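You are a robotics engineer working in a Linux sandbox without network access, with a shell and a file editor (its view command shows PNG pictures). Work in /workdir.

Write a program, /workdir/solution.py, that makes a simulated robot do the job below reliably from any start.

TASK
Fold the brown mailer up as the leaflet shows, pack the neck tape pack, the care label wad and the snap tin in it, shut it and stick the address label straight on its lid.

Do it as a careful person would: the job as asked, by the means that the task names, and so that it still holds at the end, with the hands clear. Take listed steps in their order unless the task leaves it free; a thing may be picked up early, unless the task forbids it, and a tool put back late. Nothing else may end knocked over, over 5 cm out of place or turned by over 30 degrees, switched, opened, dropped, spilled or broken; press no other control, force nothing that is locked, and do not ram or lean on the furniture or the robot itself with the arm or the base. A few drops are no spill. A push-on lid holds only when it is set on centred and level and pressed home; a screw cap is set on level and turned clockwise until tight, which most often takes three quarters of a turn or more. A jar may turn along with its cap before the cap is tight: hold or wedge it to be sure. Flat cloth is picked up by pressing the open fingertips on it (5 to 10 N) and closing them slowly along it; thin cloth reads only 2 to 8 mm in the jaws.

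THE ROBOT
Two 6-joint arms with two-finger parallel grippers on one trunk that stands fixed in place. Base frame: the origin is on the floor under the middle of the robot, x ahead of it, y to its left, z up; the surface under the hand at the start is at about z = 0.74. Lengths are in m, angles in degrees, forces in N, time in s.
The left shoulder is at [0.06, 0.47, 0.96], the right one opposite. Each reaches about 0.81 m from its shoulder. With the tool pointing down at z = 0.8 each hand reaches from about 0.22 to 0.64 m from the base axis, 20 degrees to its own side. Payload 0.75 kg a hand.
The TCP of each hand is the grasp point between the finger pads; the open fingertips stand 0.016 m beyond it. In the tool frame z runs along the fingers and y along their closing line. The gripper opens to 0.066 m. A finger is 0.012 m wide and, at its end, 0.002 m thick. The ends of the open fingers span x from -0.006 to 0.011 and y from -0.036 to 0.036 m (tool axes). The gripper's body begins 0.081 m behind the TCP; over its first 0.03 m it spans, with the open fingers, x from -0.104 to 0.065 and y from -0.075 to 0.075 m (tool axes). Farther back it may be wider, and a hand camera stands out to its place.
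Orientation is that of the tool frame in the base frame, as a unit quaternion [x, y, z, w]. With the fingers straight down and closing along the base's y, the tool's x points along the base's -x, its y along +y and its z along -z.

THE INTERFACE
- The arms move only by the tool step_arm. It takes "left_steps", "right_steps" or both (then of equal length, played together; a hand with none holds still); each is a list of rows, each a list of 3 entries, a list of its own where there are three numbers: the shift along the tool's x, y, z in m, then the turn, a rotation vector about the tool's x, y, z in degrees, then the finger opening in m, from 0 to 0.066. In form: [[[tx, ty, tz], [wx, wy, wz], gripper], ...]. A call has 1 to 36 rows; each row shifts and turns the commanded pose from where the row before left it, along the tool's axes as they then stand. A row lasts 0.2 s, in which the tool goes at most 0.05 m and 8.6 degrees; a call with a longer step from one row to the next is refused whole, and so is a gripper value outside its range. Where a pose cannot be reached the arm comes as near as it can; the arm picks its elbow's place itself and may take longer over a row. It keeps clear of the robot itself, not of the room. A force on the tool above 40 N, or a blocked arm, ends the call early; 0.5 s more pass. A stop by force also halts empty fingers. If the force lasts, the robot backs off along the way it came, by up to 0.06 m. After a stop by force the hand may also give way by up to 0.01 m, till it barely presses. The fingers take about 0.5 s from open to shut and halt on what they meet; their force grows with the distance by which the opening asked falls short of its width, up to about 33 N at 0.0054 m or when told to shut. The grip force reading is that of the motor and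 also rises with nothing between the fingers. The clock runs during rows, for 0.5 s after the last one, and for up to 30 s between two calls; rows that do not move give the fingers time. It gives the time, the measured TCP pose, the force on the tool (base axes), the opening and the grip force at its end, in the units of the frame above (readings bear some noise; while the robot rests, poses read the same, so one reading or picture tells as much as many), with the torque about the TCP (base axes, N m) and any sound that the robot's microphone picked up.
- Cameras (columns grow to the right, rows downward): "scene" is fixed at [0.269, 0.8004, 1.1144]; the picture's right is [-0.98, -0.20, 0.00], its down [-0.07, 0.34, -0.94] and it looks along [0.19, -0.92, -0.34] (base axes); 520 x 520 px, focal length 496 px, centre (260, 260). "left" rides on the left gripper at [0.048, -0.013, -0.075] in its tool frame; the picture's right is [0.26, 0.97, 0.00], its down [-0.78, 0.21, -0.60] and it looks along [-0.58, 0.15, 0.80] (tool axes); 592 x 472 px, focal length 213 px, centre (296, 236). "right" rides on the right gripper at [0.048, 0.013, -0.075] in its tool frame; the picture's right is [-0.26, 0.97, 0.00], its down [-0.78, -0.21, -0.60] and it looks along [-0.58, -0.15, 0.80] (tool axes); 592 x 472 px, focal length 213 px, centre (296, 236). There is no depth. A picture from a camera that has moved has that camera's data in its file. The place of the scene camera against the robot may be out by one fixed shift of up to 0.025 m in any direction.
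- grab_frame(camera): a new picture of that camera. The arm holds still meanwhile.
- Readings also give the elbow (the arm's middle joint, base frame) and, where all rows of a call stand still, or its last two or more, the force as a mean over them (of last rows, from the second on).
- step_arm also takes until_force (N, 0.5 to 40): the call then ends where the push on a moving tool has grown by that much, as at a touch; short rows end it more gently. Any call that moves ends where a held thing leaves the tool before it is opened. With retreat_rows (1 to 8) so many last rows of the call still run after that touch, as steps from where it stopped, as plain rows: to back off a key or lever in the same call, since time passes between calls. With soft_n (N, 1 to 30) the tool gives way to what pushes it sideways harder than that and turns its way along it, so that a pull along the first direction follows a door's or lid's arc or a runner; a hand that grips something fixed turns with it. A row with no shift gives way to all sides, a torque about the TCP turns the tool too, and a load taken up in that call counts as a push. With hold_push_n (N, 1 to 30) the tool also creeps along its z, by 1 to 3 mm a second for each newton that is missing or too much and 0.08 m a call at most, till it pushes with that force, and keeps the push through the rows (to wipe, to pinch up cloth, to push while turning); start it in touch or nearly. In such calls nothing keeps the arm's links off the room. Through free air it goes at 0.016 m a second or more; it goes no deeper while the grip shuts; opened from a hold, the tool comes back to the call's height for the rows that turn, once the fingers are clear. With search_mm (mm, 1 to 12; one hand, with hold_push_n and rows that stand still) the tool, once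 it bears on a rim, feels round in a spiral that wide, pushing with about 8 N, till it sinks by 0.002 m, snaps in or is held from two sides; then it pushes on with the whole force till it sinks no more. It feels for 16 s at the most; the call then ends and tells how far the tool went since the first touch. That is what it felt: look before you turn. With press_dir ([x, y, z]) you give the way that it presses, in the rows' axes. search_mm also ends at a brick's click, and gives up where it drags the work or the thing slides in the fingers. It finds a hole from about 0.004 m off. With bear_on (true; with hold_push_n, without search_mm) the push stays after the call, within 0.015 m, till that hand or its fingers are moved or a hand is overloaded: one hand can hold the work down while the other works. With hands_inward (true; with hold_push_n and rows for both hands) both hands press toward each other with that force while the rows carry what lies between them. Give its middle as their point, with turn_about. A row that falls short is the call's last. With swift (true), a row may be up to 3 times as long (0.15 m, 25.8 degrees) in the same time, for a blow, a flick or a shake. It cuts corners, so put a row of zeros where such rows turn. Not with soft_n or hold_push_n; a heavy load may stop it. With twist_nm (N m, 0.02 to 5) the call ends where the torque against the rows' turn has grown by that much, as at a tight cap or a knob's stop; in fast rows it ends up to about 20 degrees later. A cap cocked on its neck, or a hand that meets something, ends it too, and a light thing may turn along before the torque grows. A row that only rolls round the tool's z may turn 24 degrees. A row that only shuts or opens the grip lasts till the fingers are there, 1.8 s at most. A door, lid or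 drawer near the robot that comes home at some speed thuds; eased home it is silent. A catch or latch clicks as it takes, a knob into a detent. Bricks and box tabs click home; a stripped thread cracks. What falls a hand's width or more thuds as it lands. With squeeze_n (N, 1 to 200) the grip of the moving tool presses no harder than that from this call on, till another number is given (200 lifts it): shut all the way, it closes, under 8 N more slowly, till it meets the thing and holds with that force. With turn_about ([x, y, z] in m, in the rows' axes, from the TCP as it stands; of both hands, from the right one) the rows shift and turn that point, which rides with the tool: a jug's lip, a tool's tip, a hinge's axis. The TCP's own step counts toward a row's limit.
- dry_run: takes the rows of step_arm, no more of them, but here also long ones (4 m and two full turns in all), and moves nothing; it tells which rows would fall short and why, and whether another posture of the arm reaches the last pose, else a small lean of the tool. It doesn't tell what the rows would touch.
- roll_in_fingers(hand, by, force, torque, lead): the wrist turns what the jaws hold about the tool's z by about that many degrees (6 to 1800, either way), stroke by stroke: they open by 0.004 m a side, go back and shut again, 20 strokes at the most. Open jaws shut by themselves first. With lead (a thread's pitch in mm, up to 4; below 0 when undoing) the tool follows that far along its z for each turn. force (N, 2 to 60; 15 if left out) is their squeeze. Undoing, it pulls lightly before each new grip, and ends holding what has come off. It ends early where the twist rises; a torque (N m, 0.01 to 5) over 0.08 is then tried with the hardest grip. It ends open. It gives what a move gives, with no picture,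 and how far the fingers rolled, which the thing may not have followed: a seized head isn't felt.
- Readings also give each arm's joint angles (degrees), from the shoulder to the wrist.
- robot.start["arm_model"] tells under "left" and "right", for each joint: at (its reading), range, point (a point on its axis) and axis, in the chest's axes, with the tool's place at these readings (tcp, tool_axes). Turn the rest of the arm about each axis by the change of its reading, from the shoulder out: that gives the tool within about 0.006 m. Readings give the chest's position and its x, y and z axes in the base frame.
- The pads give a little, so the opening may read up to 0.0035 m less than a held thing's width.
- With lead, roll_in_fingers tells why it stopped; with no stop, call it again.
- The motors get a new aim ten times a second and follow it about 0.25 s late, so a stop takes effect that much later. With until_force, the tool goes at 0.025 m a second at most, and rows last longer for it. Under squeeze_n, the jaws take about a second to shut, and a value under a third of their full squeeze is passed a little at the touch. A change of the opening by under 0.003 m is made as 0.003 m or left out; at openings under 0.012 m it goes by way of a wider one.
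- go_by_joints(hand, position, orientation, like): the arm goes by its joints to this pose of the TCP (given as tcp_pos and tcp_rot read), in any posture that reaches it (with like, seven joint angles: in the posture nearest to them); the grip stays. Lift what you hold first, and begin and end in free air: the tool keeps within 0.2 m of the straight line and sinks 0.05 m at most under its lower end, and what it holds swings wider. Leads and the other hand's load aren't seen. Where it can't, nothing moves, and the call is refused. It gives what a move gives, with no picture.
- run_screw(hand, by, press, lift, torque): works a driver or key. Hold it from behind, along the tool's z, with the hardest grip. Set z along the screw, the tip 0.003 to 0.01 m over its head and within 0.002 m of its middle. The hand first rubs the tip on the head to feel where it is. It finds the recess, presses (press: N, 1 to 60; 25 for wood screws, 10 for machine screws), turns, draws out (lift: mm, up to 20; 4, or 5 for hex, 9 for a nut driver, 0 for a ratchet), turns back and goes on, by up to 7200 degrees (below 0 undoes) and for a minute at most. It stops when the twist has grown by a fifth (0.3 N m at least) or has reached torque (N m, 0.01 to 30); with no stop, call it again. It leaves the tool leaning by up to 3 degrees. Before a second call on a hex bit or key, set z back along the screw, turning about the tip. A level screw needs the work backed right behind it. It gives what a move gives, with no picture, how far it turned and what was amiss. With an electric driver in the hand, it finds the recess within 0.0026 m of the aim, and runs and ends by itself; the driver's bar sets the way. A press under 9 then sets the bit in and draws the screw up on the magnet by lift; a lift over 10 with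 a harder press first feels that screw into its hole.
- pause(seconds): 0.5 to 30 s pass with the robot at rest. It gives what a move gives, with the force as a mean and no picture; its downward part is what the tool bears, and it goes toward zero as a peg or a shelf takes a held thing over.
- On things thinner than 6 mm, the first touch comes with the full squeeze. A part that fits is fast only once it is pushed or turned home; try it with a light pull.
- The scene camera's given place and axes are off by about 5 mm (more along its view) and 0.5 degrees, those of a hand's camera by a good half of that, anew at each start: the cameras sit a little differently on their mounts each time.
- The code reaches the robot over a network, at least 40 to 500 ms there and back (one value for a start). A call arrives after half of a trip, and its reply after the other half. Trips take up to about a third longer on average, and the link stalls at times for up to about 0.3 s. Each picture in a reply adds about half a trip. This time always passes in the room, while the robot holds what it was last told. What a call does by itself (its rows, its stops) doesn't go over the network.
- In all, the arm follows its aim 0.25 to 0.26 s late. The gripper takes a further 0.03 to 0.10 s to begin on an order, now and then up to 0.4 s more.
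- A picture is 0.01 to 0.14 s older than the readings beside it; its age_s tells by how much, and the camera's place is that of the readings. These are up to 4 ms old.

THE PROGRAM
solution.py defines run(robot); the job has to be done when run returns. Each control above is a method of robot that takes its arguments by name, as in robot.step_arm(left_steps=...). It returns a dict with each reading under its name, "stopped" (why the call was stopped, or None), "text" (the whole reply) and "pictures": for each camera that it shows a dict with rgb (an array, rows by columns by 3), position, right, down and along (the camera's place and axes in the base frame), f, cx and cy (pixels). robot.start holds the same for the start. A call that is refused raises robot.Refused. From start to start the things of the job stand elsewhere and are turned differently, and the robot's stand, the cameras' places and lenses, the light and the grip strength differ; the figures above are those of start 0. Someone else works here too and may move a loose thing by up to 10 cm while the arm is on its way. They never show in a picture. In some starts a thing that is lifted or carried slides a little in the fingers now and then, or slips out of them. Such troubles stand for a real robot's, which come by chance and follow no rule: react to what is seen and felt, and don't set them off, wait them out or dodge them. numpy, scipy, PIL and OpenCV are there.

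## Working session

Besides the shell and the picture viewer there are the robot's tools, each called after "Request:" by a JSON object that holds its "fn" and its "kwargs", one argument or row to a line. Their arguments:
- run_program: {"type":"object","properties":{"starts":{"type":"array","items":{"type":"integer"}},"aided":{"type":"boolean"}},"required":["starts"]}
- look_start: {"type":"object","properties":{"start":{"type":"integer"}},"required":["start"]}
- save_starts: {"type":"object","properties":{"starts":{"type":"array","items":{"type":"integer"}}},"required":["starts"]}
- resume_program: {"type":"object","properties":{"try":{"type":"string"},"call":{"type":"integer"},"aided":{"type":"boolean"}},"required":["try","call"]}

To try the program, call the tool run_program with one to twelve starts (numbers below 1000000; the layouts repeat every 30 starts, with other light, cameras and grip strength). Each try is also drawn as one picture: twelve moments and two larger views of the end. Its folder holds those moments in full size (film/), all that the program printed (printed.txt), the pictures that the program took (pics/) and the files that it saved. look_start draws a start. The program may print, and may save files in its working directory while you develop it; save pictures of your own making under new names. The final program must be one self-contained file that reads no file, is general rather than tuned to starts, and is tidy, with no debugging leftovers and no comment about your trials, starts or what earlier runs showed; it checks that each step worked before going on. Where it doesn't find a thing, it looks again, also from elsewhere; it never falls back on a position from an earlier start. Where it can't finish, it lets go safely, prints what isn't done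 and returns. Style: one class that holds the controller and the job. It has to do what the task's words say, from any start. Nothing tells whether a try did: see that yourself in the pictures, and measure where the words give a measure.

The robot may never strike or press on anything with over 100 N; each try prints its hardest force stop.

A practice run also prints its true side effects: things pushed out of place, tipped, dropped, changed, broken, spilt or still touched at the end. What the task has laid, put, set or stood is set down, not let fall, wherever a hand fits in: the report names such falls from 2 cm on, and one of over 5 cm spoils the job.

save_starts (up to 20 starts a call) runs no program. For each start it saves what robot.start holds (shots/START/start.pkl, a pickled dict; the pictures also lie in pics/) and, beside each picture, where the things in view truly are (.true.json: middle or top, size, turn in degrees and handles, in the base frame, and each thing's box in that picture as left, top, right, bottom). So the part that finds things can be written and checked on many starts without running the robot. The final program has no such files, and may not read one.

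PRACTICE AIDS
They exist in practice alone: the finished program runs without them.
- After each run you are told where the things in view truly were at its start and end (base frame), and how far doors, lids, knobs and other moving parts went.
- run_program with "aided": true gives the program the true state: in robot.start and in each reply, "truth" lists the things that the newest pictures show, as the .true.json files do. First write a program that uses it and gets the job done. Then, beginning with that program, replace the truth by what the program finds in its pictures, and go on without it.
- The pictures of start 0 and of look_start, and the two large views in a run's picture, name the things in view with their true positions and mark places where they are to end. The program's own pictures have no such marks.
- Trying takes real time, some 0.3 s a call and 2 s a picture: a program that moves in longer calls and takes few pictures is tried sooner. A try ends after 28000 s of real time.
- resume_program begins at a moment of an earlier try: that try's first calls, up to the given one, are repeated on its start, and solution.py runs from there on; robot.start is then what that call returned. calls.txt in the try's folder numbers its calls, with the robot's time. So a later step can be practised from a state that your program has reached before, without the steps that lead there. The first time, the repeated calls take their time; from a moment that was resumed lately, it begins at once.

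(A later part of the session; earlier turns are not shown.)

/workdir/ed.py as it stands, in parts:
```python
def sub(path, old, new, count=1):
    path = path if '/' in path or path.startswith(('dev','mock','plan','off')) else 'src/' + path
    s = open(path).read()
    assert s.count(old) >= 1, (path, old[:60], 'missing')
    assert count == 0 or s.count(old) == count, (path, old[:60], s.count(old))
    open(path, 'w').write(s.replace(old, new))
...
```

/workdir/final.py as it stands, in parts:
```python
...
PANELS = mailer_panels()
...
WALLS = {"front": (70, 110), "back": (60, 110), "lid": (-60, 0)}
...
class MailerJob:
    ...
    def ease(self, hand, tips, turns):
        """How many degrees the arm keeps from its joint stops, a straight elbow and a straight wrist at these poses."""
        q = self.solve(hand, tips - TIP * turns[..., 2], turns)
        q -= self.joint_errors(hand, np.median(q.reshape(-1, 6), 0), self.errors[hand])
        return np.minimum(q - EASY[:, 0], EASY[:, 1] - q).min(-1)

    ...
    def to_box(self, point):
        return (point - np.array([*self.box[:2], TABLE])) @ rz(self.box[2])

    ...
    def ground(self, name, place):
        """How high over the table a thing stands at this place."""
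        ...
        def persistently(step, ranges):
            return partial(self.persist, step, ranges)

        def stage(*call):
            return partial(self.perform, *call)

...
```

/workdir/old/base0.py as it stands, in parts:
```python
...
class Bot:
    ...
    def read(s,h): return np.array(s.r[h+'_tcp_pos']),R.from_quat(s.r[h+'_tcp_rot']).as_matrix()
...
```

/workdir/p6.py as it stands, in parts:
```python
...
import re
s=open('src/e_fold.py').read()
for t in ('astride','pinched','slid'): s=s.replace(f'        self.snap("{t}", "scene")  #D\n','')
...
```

```bash
cd /workdir && grep -v '#D$' src/h_label.py; grep -v '#D$' src/d_job.py
```

```text
    # ---------------------------------------------------------------- the label

    @staticmethod
    def label_grip(along, height, gap=0.0):
        """The lower fingertip at the label's right end, in a frame under the label's middle with y along it."""
        turn = rz(90) @ ry(28) @ rz(-14) @ pointing((1, 0, 0), np.array([0, 1.0, 0]))
        return pose((-11, along, height), turn, gap, finger=-np.sign(turn[2, 1]))

    def peel_label(self):
        """Lifts the label's overhanging end on one finger, pinches it and peels the label off along its length."""
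        def at(*stage):
            place = self.places["label"]
            return moved(self.label_grip(*stage), rz(place[2] + 90), (*place[:2], TABLE + FEEDER[2] / 1000))

        if self.rehearsal is not None:
            self.elsewhere += [at(-30, -13, 28), at(-10, 70)]
            return
        for _ in range(4):
            x, y, _ = self.places["label"]
            self.travel("right", Aim(np.array([x - 0.015, y, TABLE + 0.15]), facing(10, 24), OPEN))
            gone = self.spot("right", "label")
            if gone < 0.02:
                break
            if gone == np.inf:
                self.locate("right", "label")
        under = at(-30, -13, 28)
        above = shifted(drawn_back(under, 0.04), UP * 0.04)
        if self.solve("right", under.p - TIP * under.turn[:, 2], under.turn)[3] % 360 < 155:
            self.travel("right", above)
        else:
            self.jump("right", above.p + UP * 0.03, above.turn, WRIST_BENT_BACK)
        self.move({"right": [above, drawn_back(under, 0.025)]}, speed=0.05)
        self.settle("right")
        self.move({"right": under}, speed=0.03)
        self.move({"right": [at(-28, -4, 16), at(-27, 2, 9), at(-26.5, 7, 7)]}, speed=0.02, free=False)
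        self.grip("right", 0)
        self.way_back["right"] = [at(-10, 70), at(-26.5, 7)]
        self.move({"right": [at(-26, 12), at(-22, 24), at(-16, 39), at(-10, 70)]}, speed=0.03, free=False)

    def hanging_label(self):
        """How the label hangs from the right hand: its shift from the usual place and its turn, or None if it is not there."""
        if self.rehearsal is not None:
            return np.zeros(3)
        view, middle = self.look("left"), self.tip("right")[0] + rz(self.box[2]) @ LABEL_HANGS
        layers = self.tint(view, "white"), self.hidden(view, 1.0)
        corners = (self.solid("label", np.array([0, 0, 90])) - UP * TABLE) @ rx(-LABEL_DROOP).T

        def contrasts(x, reach):
            return self.contrast(view, *layers, middle + corners @ rz(self.box[2] + x[2]).T + (*x[:2], 0), reach)

        fits = []
        for x in map(np.array, product((-0.008, 0, 0.008), (0,), (-10, 0, 10))):
            for reach in (5.0, 2.5, 1.5):
                x = self.climb(lambda x: np.nansum(np.tanh(2 * contrasts(x, reach))), x, np.array([0.001, 0.001, 1.5]) * reach)
            fits.append(((contrasts(x, 2.0) > 0.1).mean(), x))
        share, x = max(fits, key=lambda fit: fit[0])
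        return x if share > 0.55 else None

    def fetch_label(self):
        """Brings the label over the lid. Returns the place that the mailer would need for it to land square in the middle."""
        for _ in range(3):
            self.peel_label()
            for height in (70, 56):
                self.move({"right": self.placed(self.label_grip(-17, 65 + height), 1)}, speed=0.1)
                self.settle("right")
                offset = self.hanging_label()
                if offset is not None:
                    return self.box - offset
            self.way_back.clear()
            self.locate("right", "label")
        raise Setback("the label did not come off its backing")

    def lay_label(self, box):
        """Rolls the label onto the lid from its free end, and pins that end while the fingers come away."""
        def at(along, height, gap=0.0):
            return self.placed(self.label_grip(along, 65 + height, gap), 1, box)

        self.move({"right": at(-17, 50)}, speed=0.05)
        self.settle("right")
        self.way_back.clear()
        self.move({"right": [at(-17, 38), at(-21, 29), at(-25, 18), at(-27, 8)]}, speed=0.02, free=False)
        pin = pose((0, 26, 65), facing(-90, 30), 20)
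        self.reach("left", drawn_back(pin, 0.04))
        self.play("left", shifted(pin, UP * 0.005), speed=0.05)
        self.play("left", pushing(pin, 0, 0, -8), speed=0.02, free=False, wait=1)
        self.move({"right": at(-27, 7, 10)}, speed=0.02, free=False, wait=3)
        self.move({"right": at(-60, 7, 10)}, speed=0.02, free=False)
        self.move({"right": [at(-90, 50, 10), at(-100, 90, 10)]}, speed=0.08)
        self.stand_by("right")
        self.let_up("left", back=0.004)

    def press_label(self):
        """Dabs the label down all along; stroking would drag the box."""
        for along in np.linspace(38, -38, 9):
            dab = pose((0, along, 65), facing(-90, 30), 20)
            self.play("left", shifted(dab, UP * 0.008), speed=0.05, free=False)
            self.play("left", dab, pushing(dab, 0, 0, -9), speed=0.03, free=False, wait=2)
            self.play("left", shifted(dab, UP * 0.008), speed=0.03, free=False)

    def rest_aim(self, hand):
        return Aim(np.array([0.33, SIDE[hand] * 0.36, 0.98]), facing(-SIDE[hand] * 40), OPEN)

    def sight_blank(self, hand):
        """Pictures of the blank in many postures of the arm."""
        side, views = SIDE[hand], []
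        for u, v, w, heading, lean, roll in SIGHTINGS:
            aims = [self.placed(pose((u, v, w), facing(-heading, lean + more, roll)), side) for more in range(0, 41, 8)]
            aim = next((aim for aim in aims if self.comfort(hand, aim) > 3), None)
            if aim:
                self.travel(hand, aim, speed=0.18, wait=1)
                views.append(self.look(hand))
        self.move({hand: self.aim[hand]._replace(p=np.r_[self.aim[hand].p[:2], 0.93])}, speed=0.2)
        self.retire(hand)
        return views

    def survey(self):
        """Finds the blank, and uses its known shape to learn where the hands and cameras truly are."""
        for x, lean in ((0.33, -8), (0.35, 0), (0.31, -12)):
            self.errors = {h: np.zeros(len(ARM_SPREAD)) for h in HANDS}
            views = [self.look(h) for h in HANDS]
            for hand in sorted(HANDS, key=lambda h: -SIDE[h] * self.aim[h].p[1]):
                self.jump(hand, np.array([x, SIDE[hand] * 0.2, 1.0]), facing(-SIDE[hand] * 25, lean))
            self.move({h: self.aim[h]._replace(gap=0.0) for h in HANDS}, wait=2)
            if not self.find_blank(views + [self.look(h) for h in HANDS]):
                continue
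            self.move({h: self.rest_aim(h) for h in HANDS}, speed=0.2)
            views = self.sight_blank("left") + self.sight_blank("right")
            for roughly in (True, False):
                sightings = [view for view in views if self.sight_on_blank(view, roughly)]
                misfits = self.calibrate(sightings) if sightings else None
            if min(sum(view["camera"] == h for view in sightings) for h in HANDS) >= 5 and misfits.max() < 5:
                return
        raise Setback("the flat mailer was not found")

    def seek(self, hand, *names):
        """Finds these things, looking from as many places as it takes. Returns those that it does not find."""
        missing = list(names)
        for x, y, heading in LOOKOUTS:
            aim = Aim(np.array([x, SIDE[hand] * y, 1.0]), facing(SIDE[hand] * heading, 26), OPEN)
            self.travel(hand, aim)
            view = self.look(hand)
            self.white.setdefault(hand, self.table_colour(view))
            for name in list(missing):
                place = self.find([view], name, aim.p + 0.25 * aim.turn[:, 2] - 0.04 * rz(SIDE[hand] * heading)[:, 0], 0.22)
                if place is not None:
                    self.places[name] = place
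                    missing.remove(name)
            if not missing:
                break
        self.map_room()
        return missing

    def locate(self, hand, *names):
        missing = self.seek(hand, *names)
        self.check(not missing, f"not found: {', '.join(missing)}")

    def spot(self, hand, name):
        """Looks whether a thing is still about where it was. Returns how far it has gone, or inf."""
        place = self.find([self.look(hand)], name, self.places[name], 0.11)
        if place is None:
            return np.inf
        before, self.places[name] = self.places[name], place
        turned = 0 if name == "snap tin" else wrap(place[2] - before[2], 180)
        return np.linalg.norm(np.r_[(place - before)[:2], turned / 2000])
```

```bash
cd /workdir && for n in 524 580 1286 1359 2005; do sed -n ${n}p solution.py; done; awk 'length>125' solution.py | wc -l; awk 'length>120' solution.py | wc -l
```

```text
        blocks = [(place, np.add(THINGS[name].size, (0, 0, 1000 * self.ground(name, place)))) for name, place in self.places.items()]
            margins[f"{hand} ease"] = self.ease(hand, tips.reshape(-1, 3), turns.reshape(-1, 3, 3)).reshape(len(places), -1).min(1)
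        self.play("left", *[on_wing(back, -max(0, back - 60) / 2.5, max(20, 56 - 0.7 * back)) for back in (25, 40, 55, 70, 85, 100)],
            u, _, w = min((self.to_box(tip + way * 0.031 * axes[:, 1]) for way in (-1, 1)), key=lambda p: p[0]) - PANELS["front"].hinge
            yield f"the {hand} {wall} ear", persistently(stage("fold_ear", hand, wall), {**WALLS, f"{hand} {wall} ear": (-60, 110)})
18
46
```

```bash
cd /workdir && python3 - <<'E'
from ed import *
sub('src/b2_room.py','''self.ground(name, place)))) for name, place in self.places.items()]''','''self.ground(name, place))))
                  for name, place in self.places.items()]''')
sub('src/b2_room.py','''            margins[f"{hand} ease"] = self.ease(hand, tips.reshape(-1, 3), turns.reshape(-1, 3, 3)).reshape(len(places), -1).min(1)''','''            ease = self.ease(hand, tips.reshape(-1, 3), turns.reshape(-1, 3, 3))
            margins[f"{hand} ease"] = ease.reshape(len(places), -1).min(1)''')
sub('src/e_fold.py','''max(20, 56 - 0.7 * back)) for back in (25, 40, 55, 70, 85, 100)],
                  speed=0.07, free=False, wait=15)''','''max(20, 56 - 0.7 * back))
                            for back in (25, 40, 55, 70, 85, 100)], speed=0.07, free=False, wait=15)''')
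sub('src/e_fold.py','''            u, _, w = min((self.to_box(tip + way * 0.031 * axes[:, 1]) for way in (-1, 1)), key=lambda p: p[0]) - PANELS["front"].hinge''','''            outer = min((self.to_box(tip + way * 0.031 * axes[:, 1]) for way in (-1, 1)), key=lambda p: p[0])
            u, _, w = outer - PANELS["front"].hinge''')
sub('src/i_job.py','''persistently(stage("fold_ear", hand, wall), {**WALLS, f"{hand} {wall} ear": (-60, 110)})''','''persistently(
                stage("fold_ear", hand, wall), {**WALLS, f"{hand} {wall} ear": (-60, 110)})''')
E
./final.sh && cp final.py solution.py && md5sum solution.py && grep -v '#D$' src/c_things.py | head -150
```

```text
unused: ['__init__']
undefined: set()
2033 lines, longest 130 >130: 0
```

```bash
cd /workdir; cp final.py solution.py; md5sum solution.py final.py; python3 -c "
import ast;ast.parse(open('solution.py').read())
import importlib.util as u; s=u.spec_from_file_location('s','solution.py'); m=u.module_from_spec(s); s.loader.exec_module(m); print(m.run)"; grep -c "" solution.py; tail -18 solution.py
```

```text
f9241c6a12db8deb8c2efbe98ececc63  solution.py
f9241c6a12db8deb8c2efbe98ececc63  final.py
<function run at 0x7f1a9de2a020>
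2033
        yield "packing", persistently(partial(self.finish, *last), {})
        yield "shutting the lid", persistently(partial(self.finish, *last[1:]), {"lid": (-40, 90), "tuck": (0, 100)})
        yield "the label", self.label

    def work(self):
        steps = list(self.steps())
        for index, (_, step) in enumerate(steps):
            try:
                step()
            except Exception as trouble:
                self.let_go()
                print(f"Stopped: {trouble}. Not done: {', '.join(name for name, _ in steps[index:])}.")
                return
        print("The mailer is folded, packed, shut and labelled.")


def run(robot):
    MailerJob(robot).work()
```

Request:
{"fn": "run_program", "kwargs": {
  "starts": [88,97,42,99,44,93,107,50,53,59]
}}

```text
start 88: the program crashed; ended at 0 s after 0 calls; force stops 0; side effects: none; picture: runs/118_start88/film.png
truly, at the start (base frame, m): brown mailer middle [0.362, -0.047, 0.741], turned -127.0 degrees; neck tape pack middle [0.362, 0.19, 0.756], turned 159.0 degrees; brown mailer inside top [0.365, -0.049, 0.743], turned -127.0 degrees; care label wad middle [0.405, 0.321, 0.757], turned 166.0 degrees; snap tin middle [0.381, 0.259, 0.757], turned 162.0 degrees; address label middle [0.413, -0.361, 0.816], turned -115.0 degrees; trim board middle [0.384, 0.255, 0.744], turned 162.0 degrees; brown mailer right outer wall middle [0.287, -0.146, 0.741], turned to -0.0 degrees (shut 90.0, open 0.0); brown mailer left front ear middle [0.362, 0.097, 0.741], turned to -0.0 degrees (shut 90.0, open 0.0); brown mailer right wall top middle [0.265, -0.174, 0.741], turned to 0.0 degrees (shut 90.0, open 0.0); brown mailer right back ear middle [0.362, -0.191, 0.741], turned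 to 0.0 degrees (shut 90.0, open 0.0); brown mailer right inner wall middle [0.245, -0.202, 0.741], turned to 0.0 degrees (shut 90.0, open 0.0); brown mailer right front ear middle [0.224, -0.086, 0.741], turned to -0.0 degrees (shut 90.0, open 0.0); brown mailer back wall middle [0.432, -0.1, 0.741], turned to -0.0 degrees (shut 90.0, open 0.0); brown mailer left inner wall middle [0.479, 0.108, 0.741], turned to 0.0 degrees (shut 90.0, open 0.0); brown mailer left wall top middle [0.459, 0.081, 0.741], turned to 0.0 degrees (shut 90.0, open 0.0)
truly, at the end (base frame, m): brown mailer middle [0.362, -0.047, 0.741], turned -127.0 degrees; neck tape pack middle [0.362, 0.19, 0.756], turned 159.0 degrees; brown mailer inside top [0.365, -0.049, 0.743], turned -127.0 degrees; care label wad middle [0.405, 0.321, 0.757], turned 166.0 degrees; snap tin middle [0.381, 0.259, 0.757], turned 162.0 degrees; address label middle [0.413, -0.361, 0.816], turned -115.0 degrees; trim board middle [0.384, 0.255, 0.744], turned 162.0 degrees; brown mailer right outer wall middle [0.287, -0.146, 0.741], turned to -0.0 degrees (shut 90.0, open 0.0); brown mailer left front ear middle [0.362, 0.097, 0.741], turned to -0.0 degrees (shut 90.0, open 0.0); brown mailer right wall top middle [0.265, -0.174, 0.741], turned to 0.0 degrees (shut 90.0, open 0.0); brown mailer right back ear middle [0.362, -0.191, 0.741], turned to 0.0 degrees (shut 90.0, open 0.0); brown mailer right inner wall middle [0.245, -0.202, 0.741], turned to 0.0 degrees (shut 90.0, open 0.0); brown mailer right front ear middle [0.224, -0.086, 0.741], turned to -0.0 degrees (shut 90.0, open 0.0); brown mailer back wall middle [0.432, -0.1, 0.741], turned to -0.0 degrees (shut 90.0, open 0.0); brown mailer left inner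 wall middle [0.479, 0.108, 0.741], turned to 0.0 degrees (shut 90.0, open 0.0); brown mailer left wall top middle [0.459, 0.081, 0.741], turned to 0.0 degrees (shut 90.0, open 0.0)
truly, parts that move: brown mailer right outer wall turns from 90 (shut) to 0 (open) degrees: -0 at the start, -0 to -0 on the way, -0 at the end; brown mailer left front ear turns from 90 (shut) to 0 (open) degrees: -0 at the start, -0 to -0 on the way, -0 at the end; brown mailer right wall top turns from 90 (shut) to 0 (open) degrees: 0 at the start, 0 to 0 on the way, 0 at the end; brown mailer right back ear turns from 90 (shut) to 0 (open) degrees: 0 at the start, 0 to 0 on the way, 0 at the end; brown mailer right inner wall turns from 90 (shut) to 0 (open) degrees: 0 at the start, 0 to 0 on the way, 0 at the end; brown mailer right front ear turns from 90 (shut) to 0 (open) degrees: -0 at the start, -0 to -0 on the way, -0 at the end; brown mailer back wall turns from 90 (shut) to 0 (open) degrees: -0 at the start, -0 to -0 on the way, -0 at the end; brown mailer left inner wall turns from 90 (shut) to 0 (open) degrees: 0 at the start, 0 to 0 on the way, 0 at the end
Traceback (most recent call last):
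  File "solution.py", line 2033, in run
    MailerJob(robot).work()
    ~~~~~~~~~^^^^^^^
  File "solution.py", line 228, in __init__
    self.take_over(h, OPEN)
    ~~~~~~~~~~~~~~^^^^^^^^^
  File "solution.py", line 338, in take_over
    self.aim[hand] = Aim(*self.tip(hand), gap)
                          ~~~~~~~~^^^^^^
  File "solution.py", line 323, in tip
    if self.rehearsal is not None:
       ^^^^^^^^^^^^^^
AttributeError: 'MailerJob' object has no attribute 'rehearsal'. Did you mean: 'rehearse'?

start 97: the program crashed; ended at 0 s after 0 calls; force stops 0; side effects: none; picture: runs/118_start97/film.png
truly, at the start (base frame, m): brown mailer middle [0.296, -0.088, 0.741], turned -76.0 degrees; neck tape pack middle [0.551, 0.216, 0.756], turned -99.0 degrees; brown mailer inside top [0.3, -0.087, 0.743], turned -76.0 degrees; care label wad middle [0.414, 0.231, 0.757], turned -92.0 degrees; snap tin middle [0.48, 0.22, 0.757], turned -96.0 degrees; address label middle [0.393, -0.32, 0.816], turned -108.0 degrees; brown mailer left back ear middle [0.352, 0.045, 0.741], turned to 0.0 degrees (shut 90.0, open 0.0); brown mailer left inner wall middle [0.249, 0.1, 0.741], turned to 0.0 degrees (shut 90.0, open 0.0); brown mailer left wall top middle [0.257, 0.067, 0.741], turned to 0.0 degrees (shut 90.0, open 0.0); brown mailer left outer wall middle [0.266, 0.033, 0.741], turned to -0.0 degrees (shut 90.0, open 0.0); brown mailer left lid wing middle [0.44, 0.057, 0.741], turned to 0.0 degrees (shut 90.0, open 0.0); brown mailer front wall middle [0.211, -0.109, 0.741], turned to 0.0 degrees (shut 90.0, open 0.0); trim board middle [0.483, 0.224, 0.744], turned -96.0 degrees; brown mailer back wall middle [0.382, -0.066, 0.741], turned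 to -0.0 degrees (shut 90.0, open 0.0); brown mailer left front ear middle [0.184, 0.002, 0.741], turned to -0.0 degrees (shut 90.0, open 0.0); brown mailer right outer wall middle [0.327, -0.209, 0.741], turned to -0.0 degrees (shut 90.0, open 0.0)
truly, at the end (base frame, m): brown mailer middle [0.296, -0.088, 0.741], turned -76.0 degrees; neck tape pack middle [0.551, 0.216, 0.756], turned -99.0 degrees; brown mailer inside top [0.3, -0.087, 0.743], turned -76.0 degrees; care label wad middle [0.414, 0.231, 0.757], turned -92.0 degrees; snap tin middle [0.48, 0.22, 0.757], turned -96.0 degrees; address label middle [0.393, -0.32, 0.816], turned -108.0 degrees; brown mailer left back ear middle [0.352, 0.045, 0.741], turned to 0.0 degrees (shut 90.0, open 0.0); brown mailer left inner wall middle [0.249, 0.1, 0.741], turned to 0.0 degrees (shut 90.0, open 0.0); brown mailer left wall top middle [0.257, 0.067, 0.741], turned to 0.0 degrees (shut 90.0, open 0.0); brown mailer left outer wall middle [0.266, 0.033, 0.741], turned to -0.0 degrees (shut 90.0, open 0.0); brown mailer left lid wing middle [0.44, 0.057, 0.741], turned to 0.0 degrees (shut 90.0, open 0.0); brown mailer front wall middle [0.211, -0.109, 0.741], turned to 0.0 degrees (shut 90.0, open 0.0); trim board middle [0.483, 0.224, 0.744], turned -96.0 degrees; brown mailer back wall middle [0.382, -0.066, 0.741], turned to -0.0 degrees (shut 90.0, open 0.0); brown mailer left front ear middle [0.184, 0.002, 0.741], turned to -0.0 degrees (shut 90.0, open 0.0); brown mailer right outer wall middle [0.327, -0.209, 0.741], turned to -0.0 degrees (shut 90.0, open 0.0)
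truly, parts that move: brown mailer left back ear turns from 90 (shut) to 0 (open) degrees: 0 at the start, 0 to 0 on the way, 0 at the end; brown mailer left inner wall turns from 90 (shut) to 0 (open) degrees: 0 at the start, 0 to 0 on the way, 0 at the end; brown mailer left wall top turns from 90 (shut) to 0 (open) degrees: 0 at the start, 0 to 0 on the way, 0 at the end; brown mailer left outer wall turns from 90 (shut) to 0 (open) degrees: -0 at the start, -0 to -0 on the way, -0 at the end; brown mailer left lid wing turns from 90 (shut) to 0 (open) degrees: 0 at the start, 0 to 0 on the way, 0 at the end; brown mailer front wall turns from 90 (shut) to 0 (open) degrees: 0 at the start, 0 to 0 on the way, 0 at the end; brown mailer back wall turns from 90 (shut) to 0 (open) degrees: -0 at the start, -0 to -0 on the way, -0 at the end; brown mailer left front ear turns from 90 (shut) to 0 (open) degrees: -0 at the start, -0 to -0 on the way, -0 at the end
Traceback (most recent call last):
  File "solution.py", line 2033, in run
    MailerJob(robot).work()
    ~~~~~~~~~^^^^^^^
  File "solution.py", line 228, in __init__
    self.take_over(h, OPEN)
    ~~~~~~~~~~~~~~^^^^^^^^^
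  File "solution.py", line 338, in take_over
    self.aim[hand] = Aim(*self.tip(hand), gap)
                          ~~~~~~~~^^^^^^
  File "solution.py", line 323, in tip
    if self.rehearsal is not None:
       ^^^^^^^^^^^^^^
AttributeError: 'MailerJob' object has no attribute 'rehearsal'. Did you mean: 'rehearse'?

start 42: the program crashed; ended at 0 s after 0 calls; force stops 0; side effects: none; picture: runs/118_start42/film.png
truly, at the start (base frame, m): brown mailer middle [0.319, 0.144, 0.741], turned -128.0 degrees; neck tape pack middle [0.52, 0.379, 0.756], turned -165.0 degrees; brown mailer inside top [0.322, 0.142, 0.743], turned -128.0 degrees; care label wad middle [0.478, 0.51, 0.757], turned -158.0 degrees; snap tin middle [0.495, 0.445, 0.757], turned -162.0 degrees; address label middle [0.374, -0.208, 0.816], turned -57.0 degrees; brown mailer right outer wall middle [0.243, 0.046, 0.741], turned to -0.0 degrees (shut 90.0, open 0.0); brown mailer right back ear middle [0.317, 0.001, 0.741], turned to 0.0 degrees (shut 90.0, open 0.0); brown mailer right wall top middle [0.221, 0.018, 0.741], turned to 0.0 degrees (shut 90.0, open 0.0); brown mailer right inner wall middle [0.2, -0.009, 0.741], turned to 0.0 degrees (shut 90.0, open 0.0); brown mailer back wall middle [0.389, 0.091, 0.741], turned to -0.0 degrees (shut 90.0, open 0.0); brown mailer right front ear middle [0.18, 0.107, 0.741], turned to -0.0 degrees (shut 90.0, open 0.0); brown mailer right lid wing middle [0.393, -0.046, 0.741], turned to 0.0 degrees (shut 90.0, open 0.0); brown mailer front wall middle [0.25, 0.198, 0.741], turned to 0.0 degrees (shut 90.0, open 0.0); brown mailer lid middle [0.457, 0.038, 0.741], turned to -0.0 degrees (shut 90.0, open 0.0); label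 feeder middle [0.425, -0.174, 0.777], turned -57.0 degrees
truly, at the end (base frame, m): brown mailer middle [0.319, 0.144, 0.741], turned -128.0 degrees; neck tape pack middle [0.52, 0.379, 0.756], turned -165.0 degrees; brown mailer inside top [0.322, 0.142, 0.743], turned -128.0 degrees; care label wad middle [0.478, 0.51, 0.757], turned -158.0 degrees; snap tin middle [0.495, 0.445, 0.757], turned -162.0 degrees; address label middle [0.374, -0.208, 0.816], turned -57.0 degrees; brown mailer right outer wall middle [0.243, 0.046, 0.741], turned to -0.0 degrees (shut 90.0, open 0.0); brown mailer right back ear middle [0.317, 0.001, 0.741], turned to 0.0 degrees (shut 90.0, open 0.0); brown mailer right wall top middle [0.221, 0.018, 0.741], turned to 0.0 degrees (shut 90.0, open 0.0); brown mailer right inner wall middle [0.2, -0.009, 0.741], turned to 0.0 degrees (shut 90.0, open 0.0); brown mailer back wall middle [0.389, 0.091, 0.741], turned to -0.0 degrees (shut 90.0, open 0.0); brown mailer right front ear middle [0.18, 0.107, 0.741], turned to -0.0 degrees (shut 90.0, open 0.0); brown mailer right lid wing middle [0.393, -0.046, 0.741], turned to 0.0 degrees (shut 90.0, open 0.0); brown mailer front wall middle [0.25, 0.198, 0.741], turned to 0.0 degrees (shut 90.0, open 0.0); brown mailer lid middle [0.457, 0.038, 0.741], turned to -0.0 degrees (shut 90.0, open 0.0); label feeder middle [0.425, -0.174, 0.777], turned -57.0 degrees
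truly, parts that move: brown mailer right outer wall turns from 90 (shut) to 0 (open) degrees: -0 at the start, -0 to -0 on the way, -0 at the end; brown mailer right back ear turns from 90 (shut) to 0 (open) degrees: 0 at the start, 0 to 0 on the way, 0 at the end; brown mailer right wall top turns from 90 (shut) to 0 (open) degrees: 0 at the start, 0 to 0 on the way, 0 at the end; brown mailer right inner wall turns from 90 (shut) to 0 (open) degrees: 0 at the start, 0 to 0 on the way, 0 at the end; brown mailer back wall turns from 90 (shut) to 0 (open) degrees: -0 at the start, -0 to -0 on the way, -0 at the end; brown mailer right front ear turns from 90 (shut) to 0 (open) degrees: -0 at the start, -0 to -0 on the way, -0 at the end; brown mailer right lid wing turns from 90 (shut) to 0 (open) degrees: 0 at the start, 0 to 0 on the way, 0 at the end; brown mailer front wall turns from 90 (shut) to 0 (open) degrees: 0 at the start, 0 to 0 on the way, 0 at the end
Traceback (most recent call last):
  File "solution.py", line 2033, in run
    MailerJob(robot).work()
    ~~~~~~~~~^^^^^^^
  File "solution.py", line 228, in __init__
    self.take_over(h, OPEN)
    ~~~~~~~~~~~~~~^^^^^^^^^
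  File "solution.py", line 338, in take_over
    self.aim[hand] = Aim(*self.tip(hand), gap)
                          ~~~~~~~~^^^^^^
  File "solution.py", line 323, in tip
    if self.rehearsal is not None:
       ^^^^^^^^^^^^^^
AttributeError: 'MailerJob' object has no attribute 'rehearsal'. Did you mean: 'rehearse'?

start 99: the program crashed; ended at 0 s after 0 calls; force stops 0; side effects: none; picture: runs/118_start99/film.png
truly, at the start (base frame, m): brown mailer middle [0.392, 0.172, 0.741], turned -65.0 degrees; neck tape pack middle [0.551, 0.43, 0.756], turned -117.0 degrees; brown mailer inside top [0.395, 0.174, 0.743], turned -65.0 degrees; care label wad middle [0.425, 0.487, 0.757], turned -110.0 degrees; snap tin middle [0.485, 0.455, 0.757], turned -114.0 degrees; address label middle [0.415, -0.206, 0.816], turned -69.0 degrees; brown mailer right front ear middle [0.362, 0.031, 0.741], turned to -0.0 degrees (shut 90.0, open 0.0); brown mailer front wall middle [0.312, 0.135, 0.741], turned to 0.0 degrees (shut 90.0, open 0.0); brown mailer right outer wall middle [0.444, 0.059, 0.741], turned to -0.0 degrees (shut 90.0, open 0.0); brown mailer right wall top middle [0.459, 0.027, 0.741], turned to 0.0 degrees (shut 90.0, open 0.0); brown mailer left inner wall middle [0.309, 0.348, 0.741], turned to 0.0 degrees (shut 90.0, open 0.0); brown mailer right inner wall middle [0.474, -0.004, 0.741], turned to 0.0 degrees (shut 90.0, open 0.0); trim board middle [0.489, 0.458, 0.744], turned -114.0 degrees; brown mailer left wall top middle [0.324, 0.317, 0.741], turned to 0.0 degrees (shut 90.0, open 0.0); brown mailer left back ear middle [0.421, 0.313, 0.741], turned to 0.0 degrees (shut 90.0, open 0.0); brown mailer left front ear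 middle [0.264, 0.24, 0.741], turned to -0.0 degrees (shut 90.0, open 0.0)
truly, at the end (base frame, m): brown mailer middle [0.392, 0.172, 0.741], turned -65.0 degrees; neck tape pack middle [0.551, 0.43, 0.756], turned -117.0 degrees; brown mailer inside top [0.395, 0.174, 0.743], turned -65.0 degrees; care label wad middle [0.425, 0.487, 0.757], turned -110.0 degrees; snap tin middle [0.485, 0.455, 0.757], turned -114.0 degrees; address label middle [0.415, -0.206, 0.816], turned -69.0 degrees; brown mailer right front ear middle [0.362, 0.031, 0.741], turned to -0.0 degrees (shut 90.0, open 0.0); brown mailer front wall middle [0.312, 0.135, 0.741], turned to 0.0 degrees (shut 90.0, open 0.0); brown mailer right outer wall middle [0.444, 0.059, 0.741], turned to -0.0 degrees (shut 90.0, open 0.0); brown mailer right wall top middle [0.459, 0.027, 0.741], turned to 0.0 degrees (shut 90.0, open 0.0); brown mailer left inner wall middle [0.309, 0.348, 0.741], turned to 0.0 degrees (shut 90.0, open 0.0); brown mailer right inner wall middle [0.474, -0.004, 0.741], turned to 0.0 degrees (shut 90.0, open 0.0); trim board middle [0.489, 0.458, 0.744], turned -114.0 degrees; brown mailer left wall top middle [0.324, 0.317, 0.741], turned to 0.0 degrees (shut 90.0, open 0.0); brown mailer left back ear middle [0.421, 0.313, 0.741], turned to 0.0 degrees (shut 90.0, open 0.0); brown mailer left front ear middle [0.264, 0.24, 0.741], turned to -0.0 degrees (shut 90.0, open 0.0)
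truly, parts that move: brown mailer right front ear turns from 90 (shut) to 0 (open) degrees: -0 at the start, -0 to -0 on the way, -0 at the end; brown mailer front wall turns from 90 (shut) to 0 (open) degrees: 0 at the start, 0 to 0 on the way, 0 at the end; brown mailer right outer wall turns from 90 (shut) to 0 (open) degrees: -0 at the start, -0 to -0 on the way, -0 at the end; brown mailer right wall top turns from 90 (shut) to 0 (open) degrees: 0 at the start, 0 to 0 on the way, 0 at the end; brown mailer left inner wall turns from 90 (shut) to 0 (open) degrees: 0 at the start, 0 to 0 on the way, 0 at the end; brown mailer right inner wall turns from 90 (shut) to 0 (open) degrees: 0 at the start, 0 to 0 on the way, 0 at the end; brown mailer left wall top turns from 90 (shut) to 0 (open) degrees: 0 at the start, 0 to 0 on the way, 0 at the end; brown mailer left back ear turns from 90 (shut) to 0 (open) degrees: 0 at the start, 0 to 0 on the way, 0 at the end
Traceback (most recent call last):
  File "solution.py", line 2033, in run
    MailerJob(robot).work()
    ~~~~~~~~~^^^^^^^
  File "solution.py", line 228, in __init__
    self.take_over(h, OPEN)
    ~~~~~~~~~~~~~~^^^^^^^^^
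  File "solution.py", line 338, in take_over
    self.aim[hand] = Aim(*self.tip(hand), gap)
                          ~~~~~~~~^^^^^^
  File "solution.py", line 323, in tip
    if self.rehearsal is not None:
       ^^^^^^^^^^^^^^
AttributeError: 'MailerJob' object has no attribute 'rehearsal'. Did you mean: 'rehearse'?

start 44: the program crashed; ended at 0 s after 0 calls; force stops 0; side effects: none; picture: runs/118_start44/film.png
truly, at the start (base frame, m): brown mailer middle [0.308, 0.073, 0.741], turned -100.0 degrees; neck tape pack middle [0.298, 0.396, 0.756], turned 105.0 degrees; brown mailer inside top [0.312, 0.072, 0.743], turned -100.0 degrees; care label wad middle [0.429, 0.439, 0.757], turned 112.0 degrees; snap tin middle [0.364, 0.422, 0.757], turned 108.0 degrees; address label middle [0.407, -0.193, 0.816], turned -117.0 degrees; brown mailer right outer wall middle [0.286, -0.05, 0.741], turned to -0.0 degrees (shut 90.0, open 0.0); brown mailer right wall top middle [0.279, -0.085, 0.741], turned to 0.0 degrees (shut 90.0, open 0.0); brown mailer right front ear middle [0.202, -0.025, 0.741], turned to -0.0 degrees (shut 90.0, open 0.0); brown mailer right back ear middle [0.373, -0.056, 0.741], turned to 0.0 degrees (shut 90.0, open 0.0); brown mailer front wall middle [0.221, 0.088, 0.741], turned to 0.0 degrees (shut 90.0, open 0.0); brown mailer back wall middle [0.394, 0.057, 0.741], turned to -0.0 degrees (shut 90.0, open 0.0); brown mailer right inner wall middle [0.273, -0.118, 0.741], turned to 0.0 degrees (shut 90.0, open 0.0); trim board middle [0.362, 0.417, 0.744], turned 108.0 degrees; brown mailer left inner wall middle [0.342, 0.264, 0.741], turned to 0.0 degrees (shut 90.0, open 0.0); brown mailer right lid wing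 middle [0.461, -0.062, 0.741], turned to 0.0 degrees (shut 90.0, open 0.0)
truly, at the end (base frame, m): brown mailer middle [0.308, 0.073, 0.741], turned -100.0 degrees; neck tape pack middle [0.298, 0.396, 0.756], turned 105.0 degrees; brown mailer inside top [0.312, 0.072, 0.743], turned -100.0 degrees; care label wad middle [0.429, 0.439, 0.757], turned 112.0 degrees; snap tin middle [0.364, 0.422, 0.757], turned 108.0 degrees; address label middle [0.407, -0.193, 0.816], turned -117.0 degrees; brown mailer right outer wall middle [0.286, -0.05, 0.741], turned to -0.0 degrees (shut 90.0, open 0.0); brown mailer right wall top middle [0.279, -0.085, 0.741], turned to 0.0 degrees (shut 90.0, open 0.0); brown mailer right front ear middle [0.202, -0.025, 0.741], turned to -0.0 degrees (shut 90.0, open 0.0); brown mailer right back ear middle [0.373, -0.056, 0.741], turned to 0.0 degrees (shut 90.0, open 0.0); brown mailer front wall middle [0.221, 0.088, 0.741], turned to 0.0 degrees (shut 90.0, open 0.0); brown mailer back wall middle [0.394, 0.057, 0.741], turned to -0.0 degrees (shut 90.0, open 0.0); brown mailer right inner wall middle [0.273, -0.118, 0.741], turned to 0.0 degrees (shut 90.0, open 0.0); trim board middle [0.362, 0.417, 0.744], turned 108.0 degrees; brown mailer left inner wall middle [0.342, 0.264, 0.741], turned to 0.0 degrees (shut 90.0, open 0.0); brown mailer right lid wing middle [0.461, -0.062, 0.741], turned to 0.0 degrees (shut 90.0, open 0.0)
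truly, parts that move: brown mailer right outer wall turns from 90 (shut) to 0 (open) degrees: -0 at the start, -0 to -0 on the way, -0 at the end; brown mailer right wall top turns from 90 (shut) to 0 (open) degrees: 0 at the start, 0 to 0 on the way, 0 at the end; brown mailer right front ear turns from 90 (shut) to 0 (open) degrees: -0 at the start, -0 to -0 on the way, -0 at the end; brown mailer right back ear turns from 90 (shut) to 0 (open) degrees: 0 at the start, 0 to 0 on the way, 0 at the end; brown mailer front wall turns from 90 (shut) to 0 (open) degrees: 0 at the start, 0 to 0 on the way, 0 at the end; brown mailer back wall turns from 90 (shut) to 0 (open) degrees: -0 at the start, -0 to -0 on the way, -0 at the end; brown mailer right inner wall turns from 90 (shut) to 0 (open) degrees: 0 at the start, 0 to 0 on the way, 0 at the end; brown mailer left inner wall turns from 90 (shut) to 0 (open) degrees: 0 at the start, 0 to 0 on the way, 0 at the end
Traceback (most recent call last):
  File "solution.py", line 2033, in run
    MailerJob(robot).work()
    ~~~~~~~~~^^^^^^^
  File "solution.py", line 228, in __init__
    self.take_over(h, OPEN)
    ~~~~~~~~~~~~~~^^^^^^^^^
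  File "solution.py", line 338, in take_over
    self.aim[hand] = Aim(*self.tip(hand), gap)
                          ~~~~~~~~^^^^^^
  File "solution.py", line 323, in tip
    if self.rehearsal is not None:
       ^^^^^^^^^^^^^^
AttributeError: 'MailerJob' object has no attribute 'rehearsal'. Did you mean: 'rehearse'?

start 93: the program crashed; ended at 0 s after 0 calls; force stops 0; side effects: none; picture: runs/118_start93/film.png
truly, at the start (base frame, m): brown mailer middle [0.351, 0.088, 0.741], turned -71.0 degrees; neck tape pack middle [0.496, 0.459, 0.756], turned 2.0 degrees; brown mailer inside top [0.355, 0.09, 0.743], turned -71.0 degrees; care label wad middle [0.508, 0.322, 0.757], turned 9.0 degrees; snap tin middle [0.506, 0.389, 0.757], turned 5.0 degrees; address label middle [0.362, -0.22, 0.816], turned -67.0 degrees; brown mailer front wall middle [0.268, 0.059, 0.741], turned to 0.0 degrees (shut 90.0, open 0.0); brown mailer right front ear middle [0.307, -0.049, 0.741], turned to -0.0 degrees (shut 90.0, open 0.0); brown mailer right outer wall middle [0.392, -0.03, 0.741], turned to -0.0 degrees (shut 90.0, open 0.0); brown mailer right wall top middle [0.403, -0.063, 0.741], turned to 0.0 degrees (shut 90.0, open 0.0); brown mailer right inner wall middle [0.415, -0.095, 0.741], turned to 0.0 degrees (shut 90.0, open 0.0); brown mailer left front ear middle [0.231, 0.168, 0.741], turned to -0.0 degrees (shut 90.0, open 0.0); brown mailer back wall middle [0.434, 0.117, 0.741], turned to -0.0 degrees (shut 90.0, open 0.0); brown mailer right back ear middle [0.47, 0.008, 0.741], turned to 0.0 degrees (shut 90.0, open 0.0); brown mailer left outer wall middle [0.31, 0.206, 0.741], turned to -0.0 degrees (shut 90.0, open 0.0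); label feeder middle [0.418, -0.196, 0.777], turned -67.0 degrees
truly, at the end (base frame, m): brown mailer middle [0.351, 0.088, 0.741], turned -71.0 degrees; neck tape pack middle [0.496, 0.459, 0.756], turned 2.0 degrees; brown mailer inside top [0.355, 0.09, 0.743], turned -71.0 degrees; care label wad middle [0.508, 0.322, 0.757], turned 9.0 degrees; snap tin middle [0.506, 0.389, 0.757], turned 5.0 degrees; address label middle [0.362, -0.22, 0.816], turned -67.0 degrees; brown mailer front wall middle [0.268, 0.059, 0.741], turned to 0.0 degrees (shut 90.0, open 0.0); brown mailer right front ear middle [0.307, -0.049, 0.741], turned to -0.0 degrees (shut 90.0, open 0.0); brown mailer right outer wall middle [0.392, -0.03, 0.741], turned to -0.0 degrees (shut 90.0, open 0.0); brown mailer right wall top middle [0.403, -0.063, 0.741], turned to 0.0 degrees (shut 90.0, open 0.0); brown mailer right inner wall middle [0.415, -0.095, 0.741], turned to 0.0 degrees (shut 90.0, open 0.0); brown mailer left front ear middle [0.231, 0.168, 0.741], turned to -0.0 degrees (shut 90.0, open 0.0); brown mailer back wall middle [0.434, 0.117, 0.741], turned to -0.0 degrees (shut 90.0, open 0.0); brown mailer right back ear middle [0.47, 0.008, 0.741], turned to 0.0 degrees (shut 90.0, open 0.0); brown mailer left outer wall middle [0.31, 0.206, 0.741], turned to -0.0 degrees (shut 90.0, open 0.0); label feeder middle [0.418, -0.196, 0.777], turned -67.0 degrees
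truly, parts that move: brown mailer front wall turns from 90 (shut) to 0 (open) degrees: 0 at the start, 0 to 0 on the way, 0 at the end; brown mailer right front ear turns from 90 (shut) to 0 (open) degrees: -0 at the start, -0 to -0 on the way, -0 at the end; brown mailer right outer wall turns from 90 (shut) to 0 (open) degrees: -0 at the start, -0 to -0 on the way, -0 at the end; brown mailer right wall top turns from 90 (shut) to 0 (open) degrees: 0 at the start, 0 to 0 on the way, 0 at the end; brown mailer right inner wall turns from 90 (shut) to 0 (open) degrees: 0 at the start, 0 to 0 on the way, 0 at the end; brown mailer left front ear turns from 90 (shut) to 0 (open) degrees: -0 at the start, -0 to -0 on the way, -0 at the end; brown mailer back wall turns from 90 (shut) to 0 (open) degrees: -0 at the start, -0 to -0 on the way, -0 at the end; brown mailer right back ear turns from 90 (shut) to 0 (open) degrees: 0 at the start, 0 to 0 on the way, 0 at the end
Traceback (most recent call last):
  File "solution.py", line 2033, in run
    MailerJob(robot).work()
    ~~~~~~~~~^^^^^^^
  File "solution.py", line 228, in __init__
    self.take_over(h, OPEN)
    ~~~~~~~~~~~~~~^^^^^^^^^
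  File "solution.py", line 338, in take_over
    self.aim[hand] = Aim(*self.tip(hand), gap)
                          ~~~~~~~~^^^^^^
  File "solution.py", line 323, in tip
    if self.rehearsal is not None:
       ^^^^^^^^^^^^^^
AttributeError: 'MailerJob' object has no attribute 'rehearsal'. Did you mean: 'rehearse'?

start 107: the program crashed; ended at 0 s after 0 calls; force stops 0; side effects: none; picture: runs/118_start107/film.png
truly, at the start (base frame, m): brown mailer middle [0.351, 0.128, 0.741], turned -71.0 degrees; neck tape pack middle [0.351, 0.501, 0.756], turned 11.0 degrees; brown mailer inside top [0.355, 0.13, 0.743], turned -71.0 degrees; care label wad middle [0.383, 0.367, 0.757], turned 18.0 degrees; snap tin middle [0.371, 0.433, 0.757], turned 14.0 degrees; address label middle [0.364, -0.214, 0.816], turned -67.0 degrees; trim board middle [0.367, 0.435, 0.744], turned 14.0 degrees; brown mailer right front ear middle [0.307, -0.009, 0.741], turned to -0.0 degrees (shut 90.0, open 0.0); brown mailer right outer wall middle [0.392, 0.01, 0.741], turned to -0.0 degrees (shut 90.0, open 0.0); brown mailer front wall middle [0.268, 0.099, 0.741], turned to 0.0 degrees (shut 90.0, open 0.0); brown mailer right wall top middle [0.404, -0.023, 0.741], turned to 0.0 degrees (shut 90.0, open 0.0); brown mailer right inner wall middle [0.415, -0.055, 0.741], turned to 0.0 degrees (shut 90.0, open 0.0); brown mailer left inner wall middle [0.287, 0.311, 0.741], turned to 0.0 degrees (shut 90.0, open 0.0); brown mailer left back ear middle [0.395, 0.265, 0.741], turned to 0.0 degrees (shut 90.0, open 0.0); brown mailer left lid wing middle [0.481, 0.285, 0.741], turned to 0.0 degrees (shut 90.0, open 0.0); brown mailer left wall top middle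 [0.298, 0.279, 0.741], turned to 0.0 degrees (shut 90.0, open 0.0)
truly, at the end (base frame, m): brown mailer middle [0.351, 0.128, 0.741], turned -71.0 degrees; neck tape pack middle [0.351, 0.501, 0.756], turned 11.0 degrees; brown mailer inside top [0.355, 0.13, 0.743], turned -71.0 degrees; care label wad middle [0.383, 0.367, 0.757], turned 18.0 degrees; snap tin middle [0.371, 0.433, 0.757], turned 14.0 degrees; address label middle [0.364, -0.214, 0.816], turned -67.0 degrees; trim board middle [0.367, 0.435, 0.744], turned 14.0 degrees; brown mailer right front ear middle [0.307, -0.009, 0.741], turned to -0.0 degrees (shut 90.0, open 0.0); brown mailer right outer wall middle [0.392, 0.01, 0.741], turned to -0.0 degrees (shut 90.0, open 0.0); brown mailer front wall middle [0.268, 0.099, 0.741], turned to 0.0 degrees (shut 90.0, open 0.0); brown mailer right wall top middle [0.404, -0.023, 0.741], turned to 0.0 degrees (shut 90.0, open 0.0); brown mailer right inner wall middle [0.415, -0.055, 0.741], turned to 0.0 degrees (shut 90.0, open 0.0); brown mailer left inner wall middle [0.287, 0.311, 0.741], turned to 0.0 degrees (shut 90.0, open 0.0); brown mailer left back ear middle [0.395, 0.265, 0.741], turned to 0.0 degrees (shut 90.0, open 0.0); brown mailer left lid wing middle [0.481, 0.285, 0.741], turned to 0.0 degrees (shut 90.0, open 0.0); brown mailer left wall top middle [0.298, 0.279, 0.741], turned to 0.0 degrees (shut 90.0, open 0.0)
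truly, parts that move: brown mailer right front ear turns from 90 (shut) to 0 (open) degrees: -0 at the start, -0 to -0 on the way, -0 at the end; brown mailer right outer wall turns from 90 (shut) to 0 (open) degrees: -0 at the start, -0 to -0 on the way, -0 at the end; brown mailer front wall turns from 90 (shut) to 0 (open) degrees: 0 at the start, 0 to 0 on the way, 0 at the end; brown mailer right wall top turns from 90 (shut) to 0 (open) degrees: 0 at the start, 0 to 0 on the way, 0 at the end; brown mailer right inner wall turns from 90 (shut) to 0 (open) degrees: 0 at the start, 0 to 0 on the way, 0 at the end; brown mailer left inner wall turns from 90 (shut) to 0 (open) degrees: 0 at the start, 0 to 0 on the way, 0 at the end; brown mailer left back ear turns from 90 (shut) to 0 (open) degrees: 0 at the start, 0 to 0 on the way, 0 at the end; brown mailer left lid wing turns from 90 (shut) to 0 (open) degrees: 0 at the start, 0 to 0 on the way, 0 at the end
Traceback (most recent call last):
  File "solution.py", line 2033, in run
    MailerJob(robot).work()
    ~~~~~~~~~^^^^^^^
  File "solution.py", line 228, in __init__
    self.take_over(h, OPEN)
    ~~~~~~~~~~~~~~^^^^^^^^^
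  File "solution.py", line 338, in take_over
    self.aim[hand] = Aim(*self.tip(hand), gap)
                          ~~~~~~~~^^^^^^
  File "solution.py", line 323, in tip
    if self.rehearsal is not None:
       ^^^^^^^^^^^^^^
AttributeError: 'MailerJob' object has no attribute 'rehearsal'. Did you mean: 'rehearse'?

start 50: the program crashed; ended at 0 s after 0 calls; force stops 0; side effects: none; picture: runs/118_start50/film.png
truly, at the start (base frame, m): brown mailer middle [0.303, 0.127, 0.741], turned -93.0 degrees; neck tape pack middle [0.301, 0.515, 0.756], turned 39.0 degrees; brown mailer inside top [0.307, 0.127, 0.743], turned -93.0 degrees; care label wad middle [0.393, 0.412, 0.757], turned 46.0 degrees; snap tin middle [0.351, 0.465, 0.757], turned 42.0 degrees; address label middle [0.343, -0.225, 0.816], turned -80.0 degrees; brown mailer right outer wall middle [0.296, 0.002, 0.741], turned to -0.0 degrees (shut 90.0, open 0.0); brown mailer right wall top middle [0.294, -0.033, 0.741], turned to 0.0 degrees (shut 90.0, open 0.0); brown mailer right front ear middle [0.21, 0.017, 0.741], turned to -0.0 degrees (shut 90.0, open 0.0); brown mailer right inner wall middle [0.292, -0.067, 0.741], turned to 0.0 degrees (shut 90.0, open 0.0); brown mailer right back ear middle [0.383, 0.007, 0.741], turned to 0.0 degrees (shut 90.0, open 0.0); brown mailer front wall middle [0.215, 0.132, 0.741], turned to 0.0 degrees (shut 90.0, open 0.0); brown mailer back wall middle [0.391, 0.122, 0.741], turned to -0.0 degrees (shut 90.0, open 0.0); trim board middle [0.346, 0.464, 0.744], turned 42.0 degrees; brown mailer right lid wing middle [0.471, 0.012, 0.741], turned to 0.0 degrees (shut 90.0, open 0.0); brown mailer lid middle [0.477, 0.117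, 0.741], turned to -0.0 degrees (shut 90.0, open 0.0)
truly, at the end (base frame, m): brown mailer middle [0.303, 0.127, 0.741], turned -93.0 degrees; neck tape pack middle [0.301, 0.515, 0.756], turned 39.0 degrees; brown mailer inside top [0.307, 0.127, 0.743], turned -93.0 degrees; care label wad middle [0.393, 0.412, 0.757], turned 46.0 degrees; snap tin middle [0.351, 0.465, 0.757], turned 42.0 degrees; address label middle [0.343, -0.225, 0.816], turned -80.0 degrees; brown mailer right outer wall middle [0.296, 0.002, 0.741], turned to -0.0 degrees (shut 90.0, open 0.0); brown mailer right wall top middle [0.294, -0.033, 0.741], turned to 0.0 degrees (shut 90.0, open 0.0); brown mailer right front ear middle [0.21, 0.017, 0.741], turned to -0.0 degrees (shut 90.0, open 0.0); brown mailer right inner wall middle [0.292, -0.067, 0.741], turned to 0.0 degrees (shut 90.0, open 0.0); brown mailer right back ear middle [0.383, 0.007, 0.741], turned to 0.0 degrees (shut 90.0, open 0.0); brown mailer front wall middle [0.215, 0.132, 0.741], turned to 0.0 degrees (shut 90.0, open 0.0); brown mailer back wall middle [0.391, 0.122, 0.741], turned to -0.0 degrees (shut 90.0, open 0.0); trim board middle [0.346, 0.464, 0.744], turned 42.0 degrees; brown mailer right lid wing middle [0.471, 0.012, 0.741], turned to 0.0 degrees (shut 90.0, open 0.0); brown mailer lid middle [0.477, 0.117, 0.741], turned to -0.0 degrees (shut 90.0, open 0.0)
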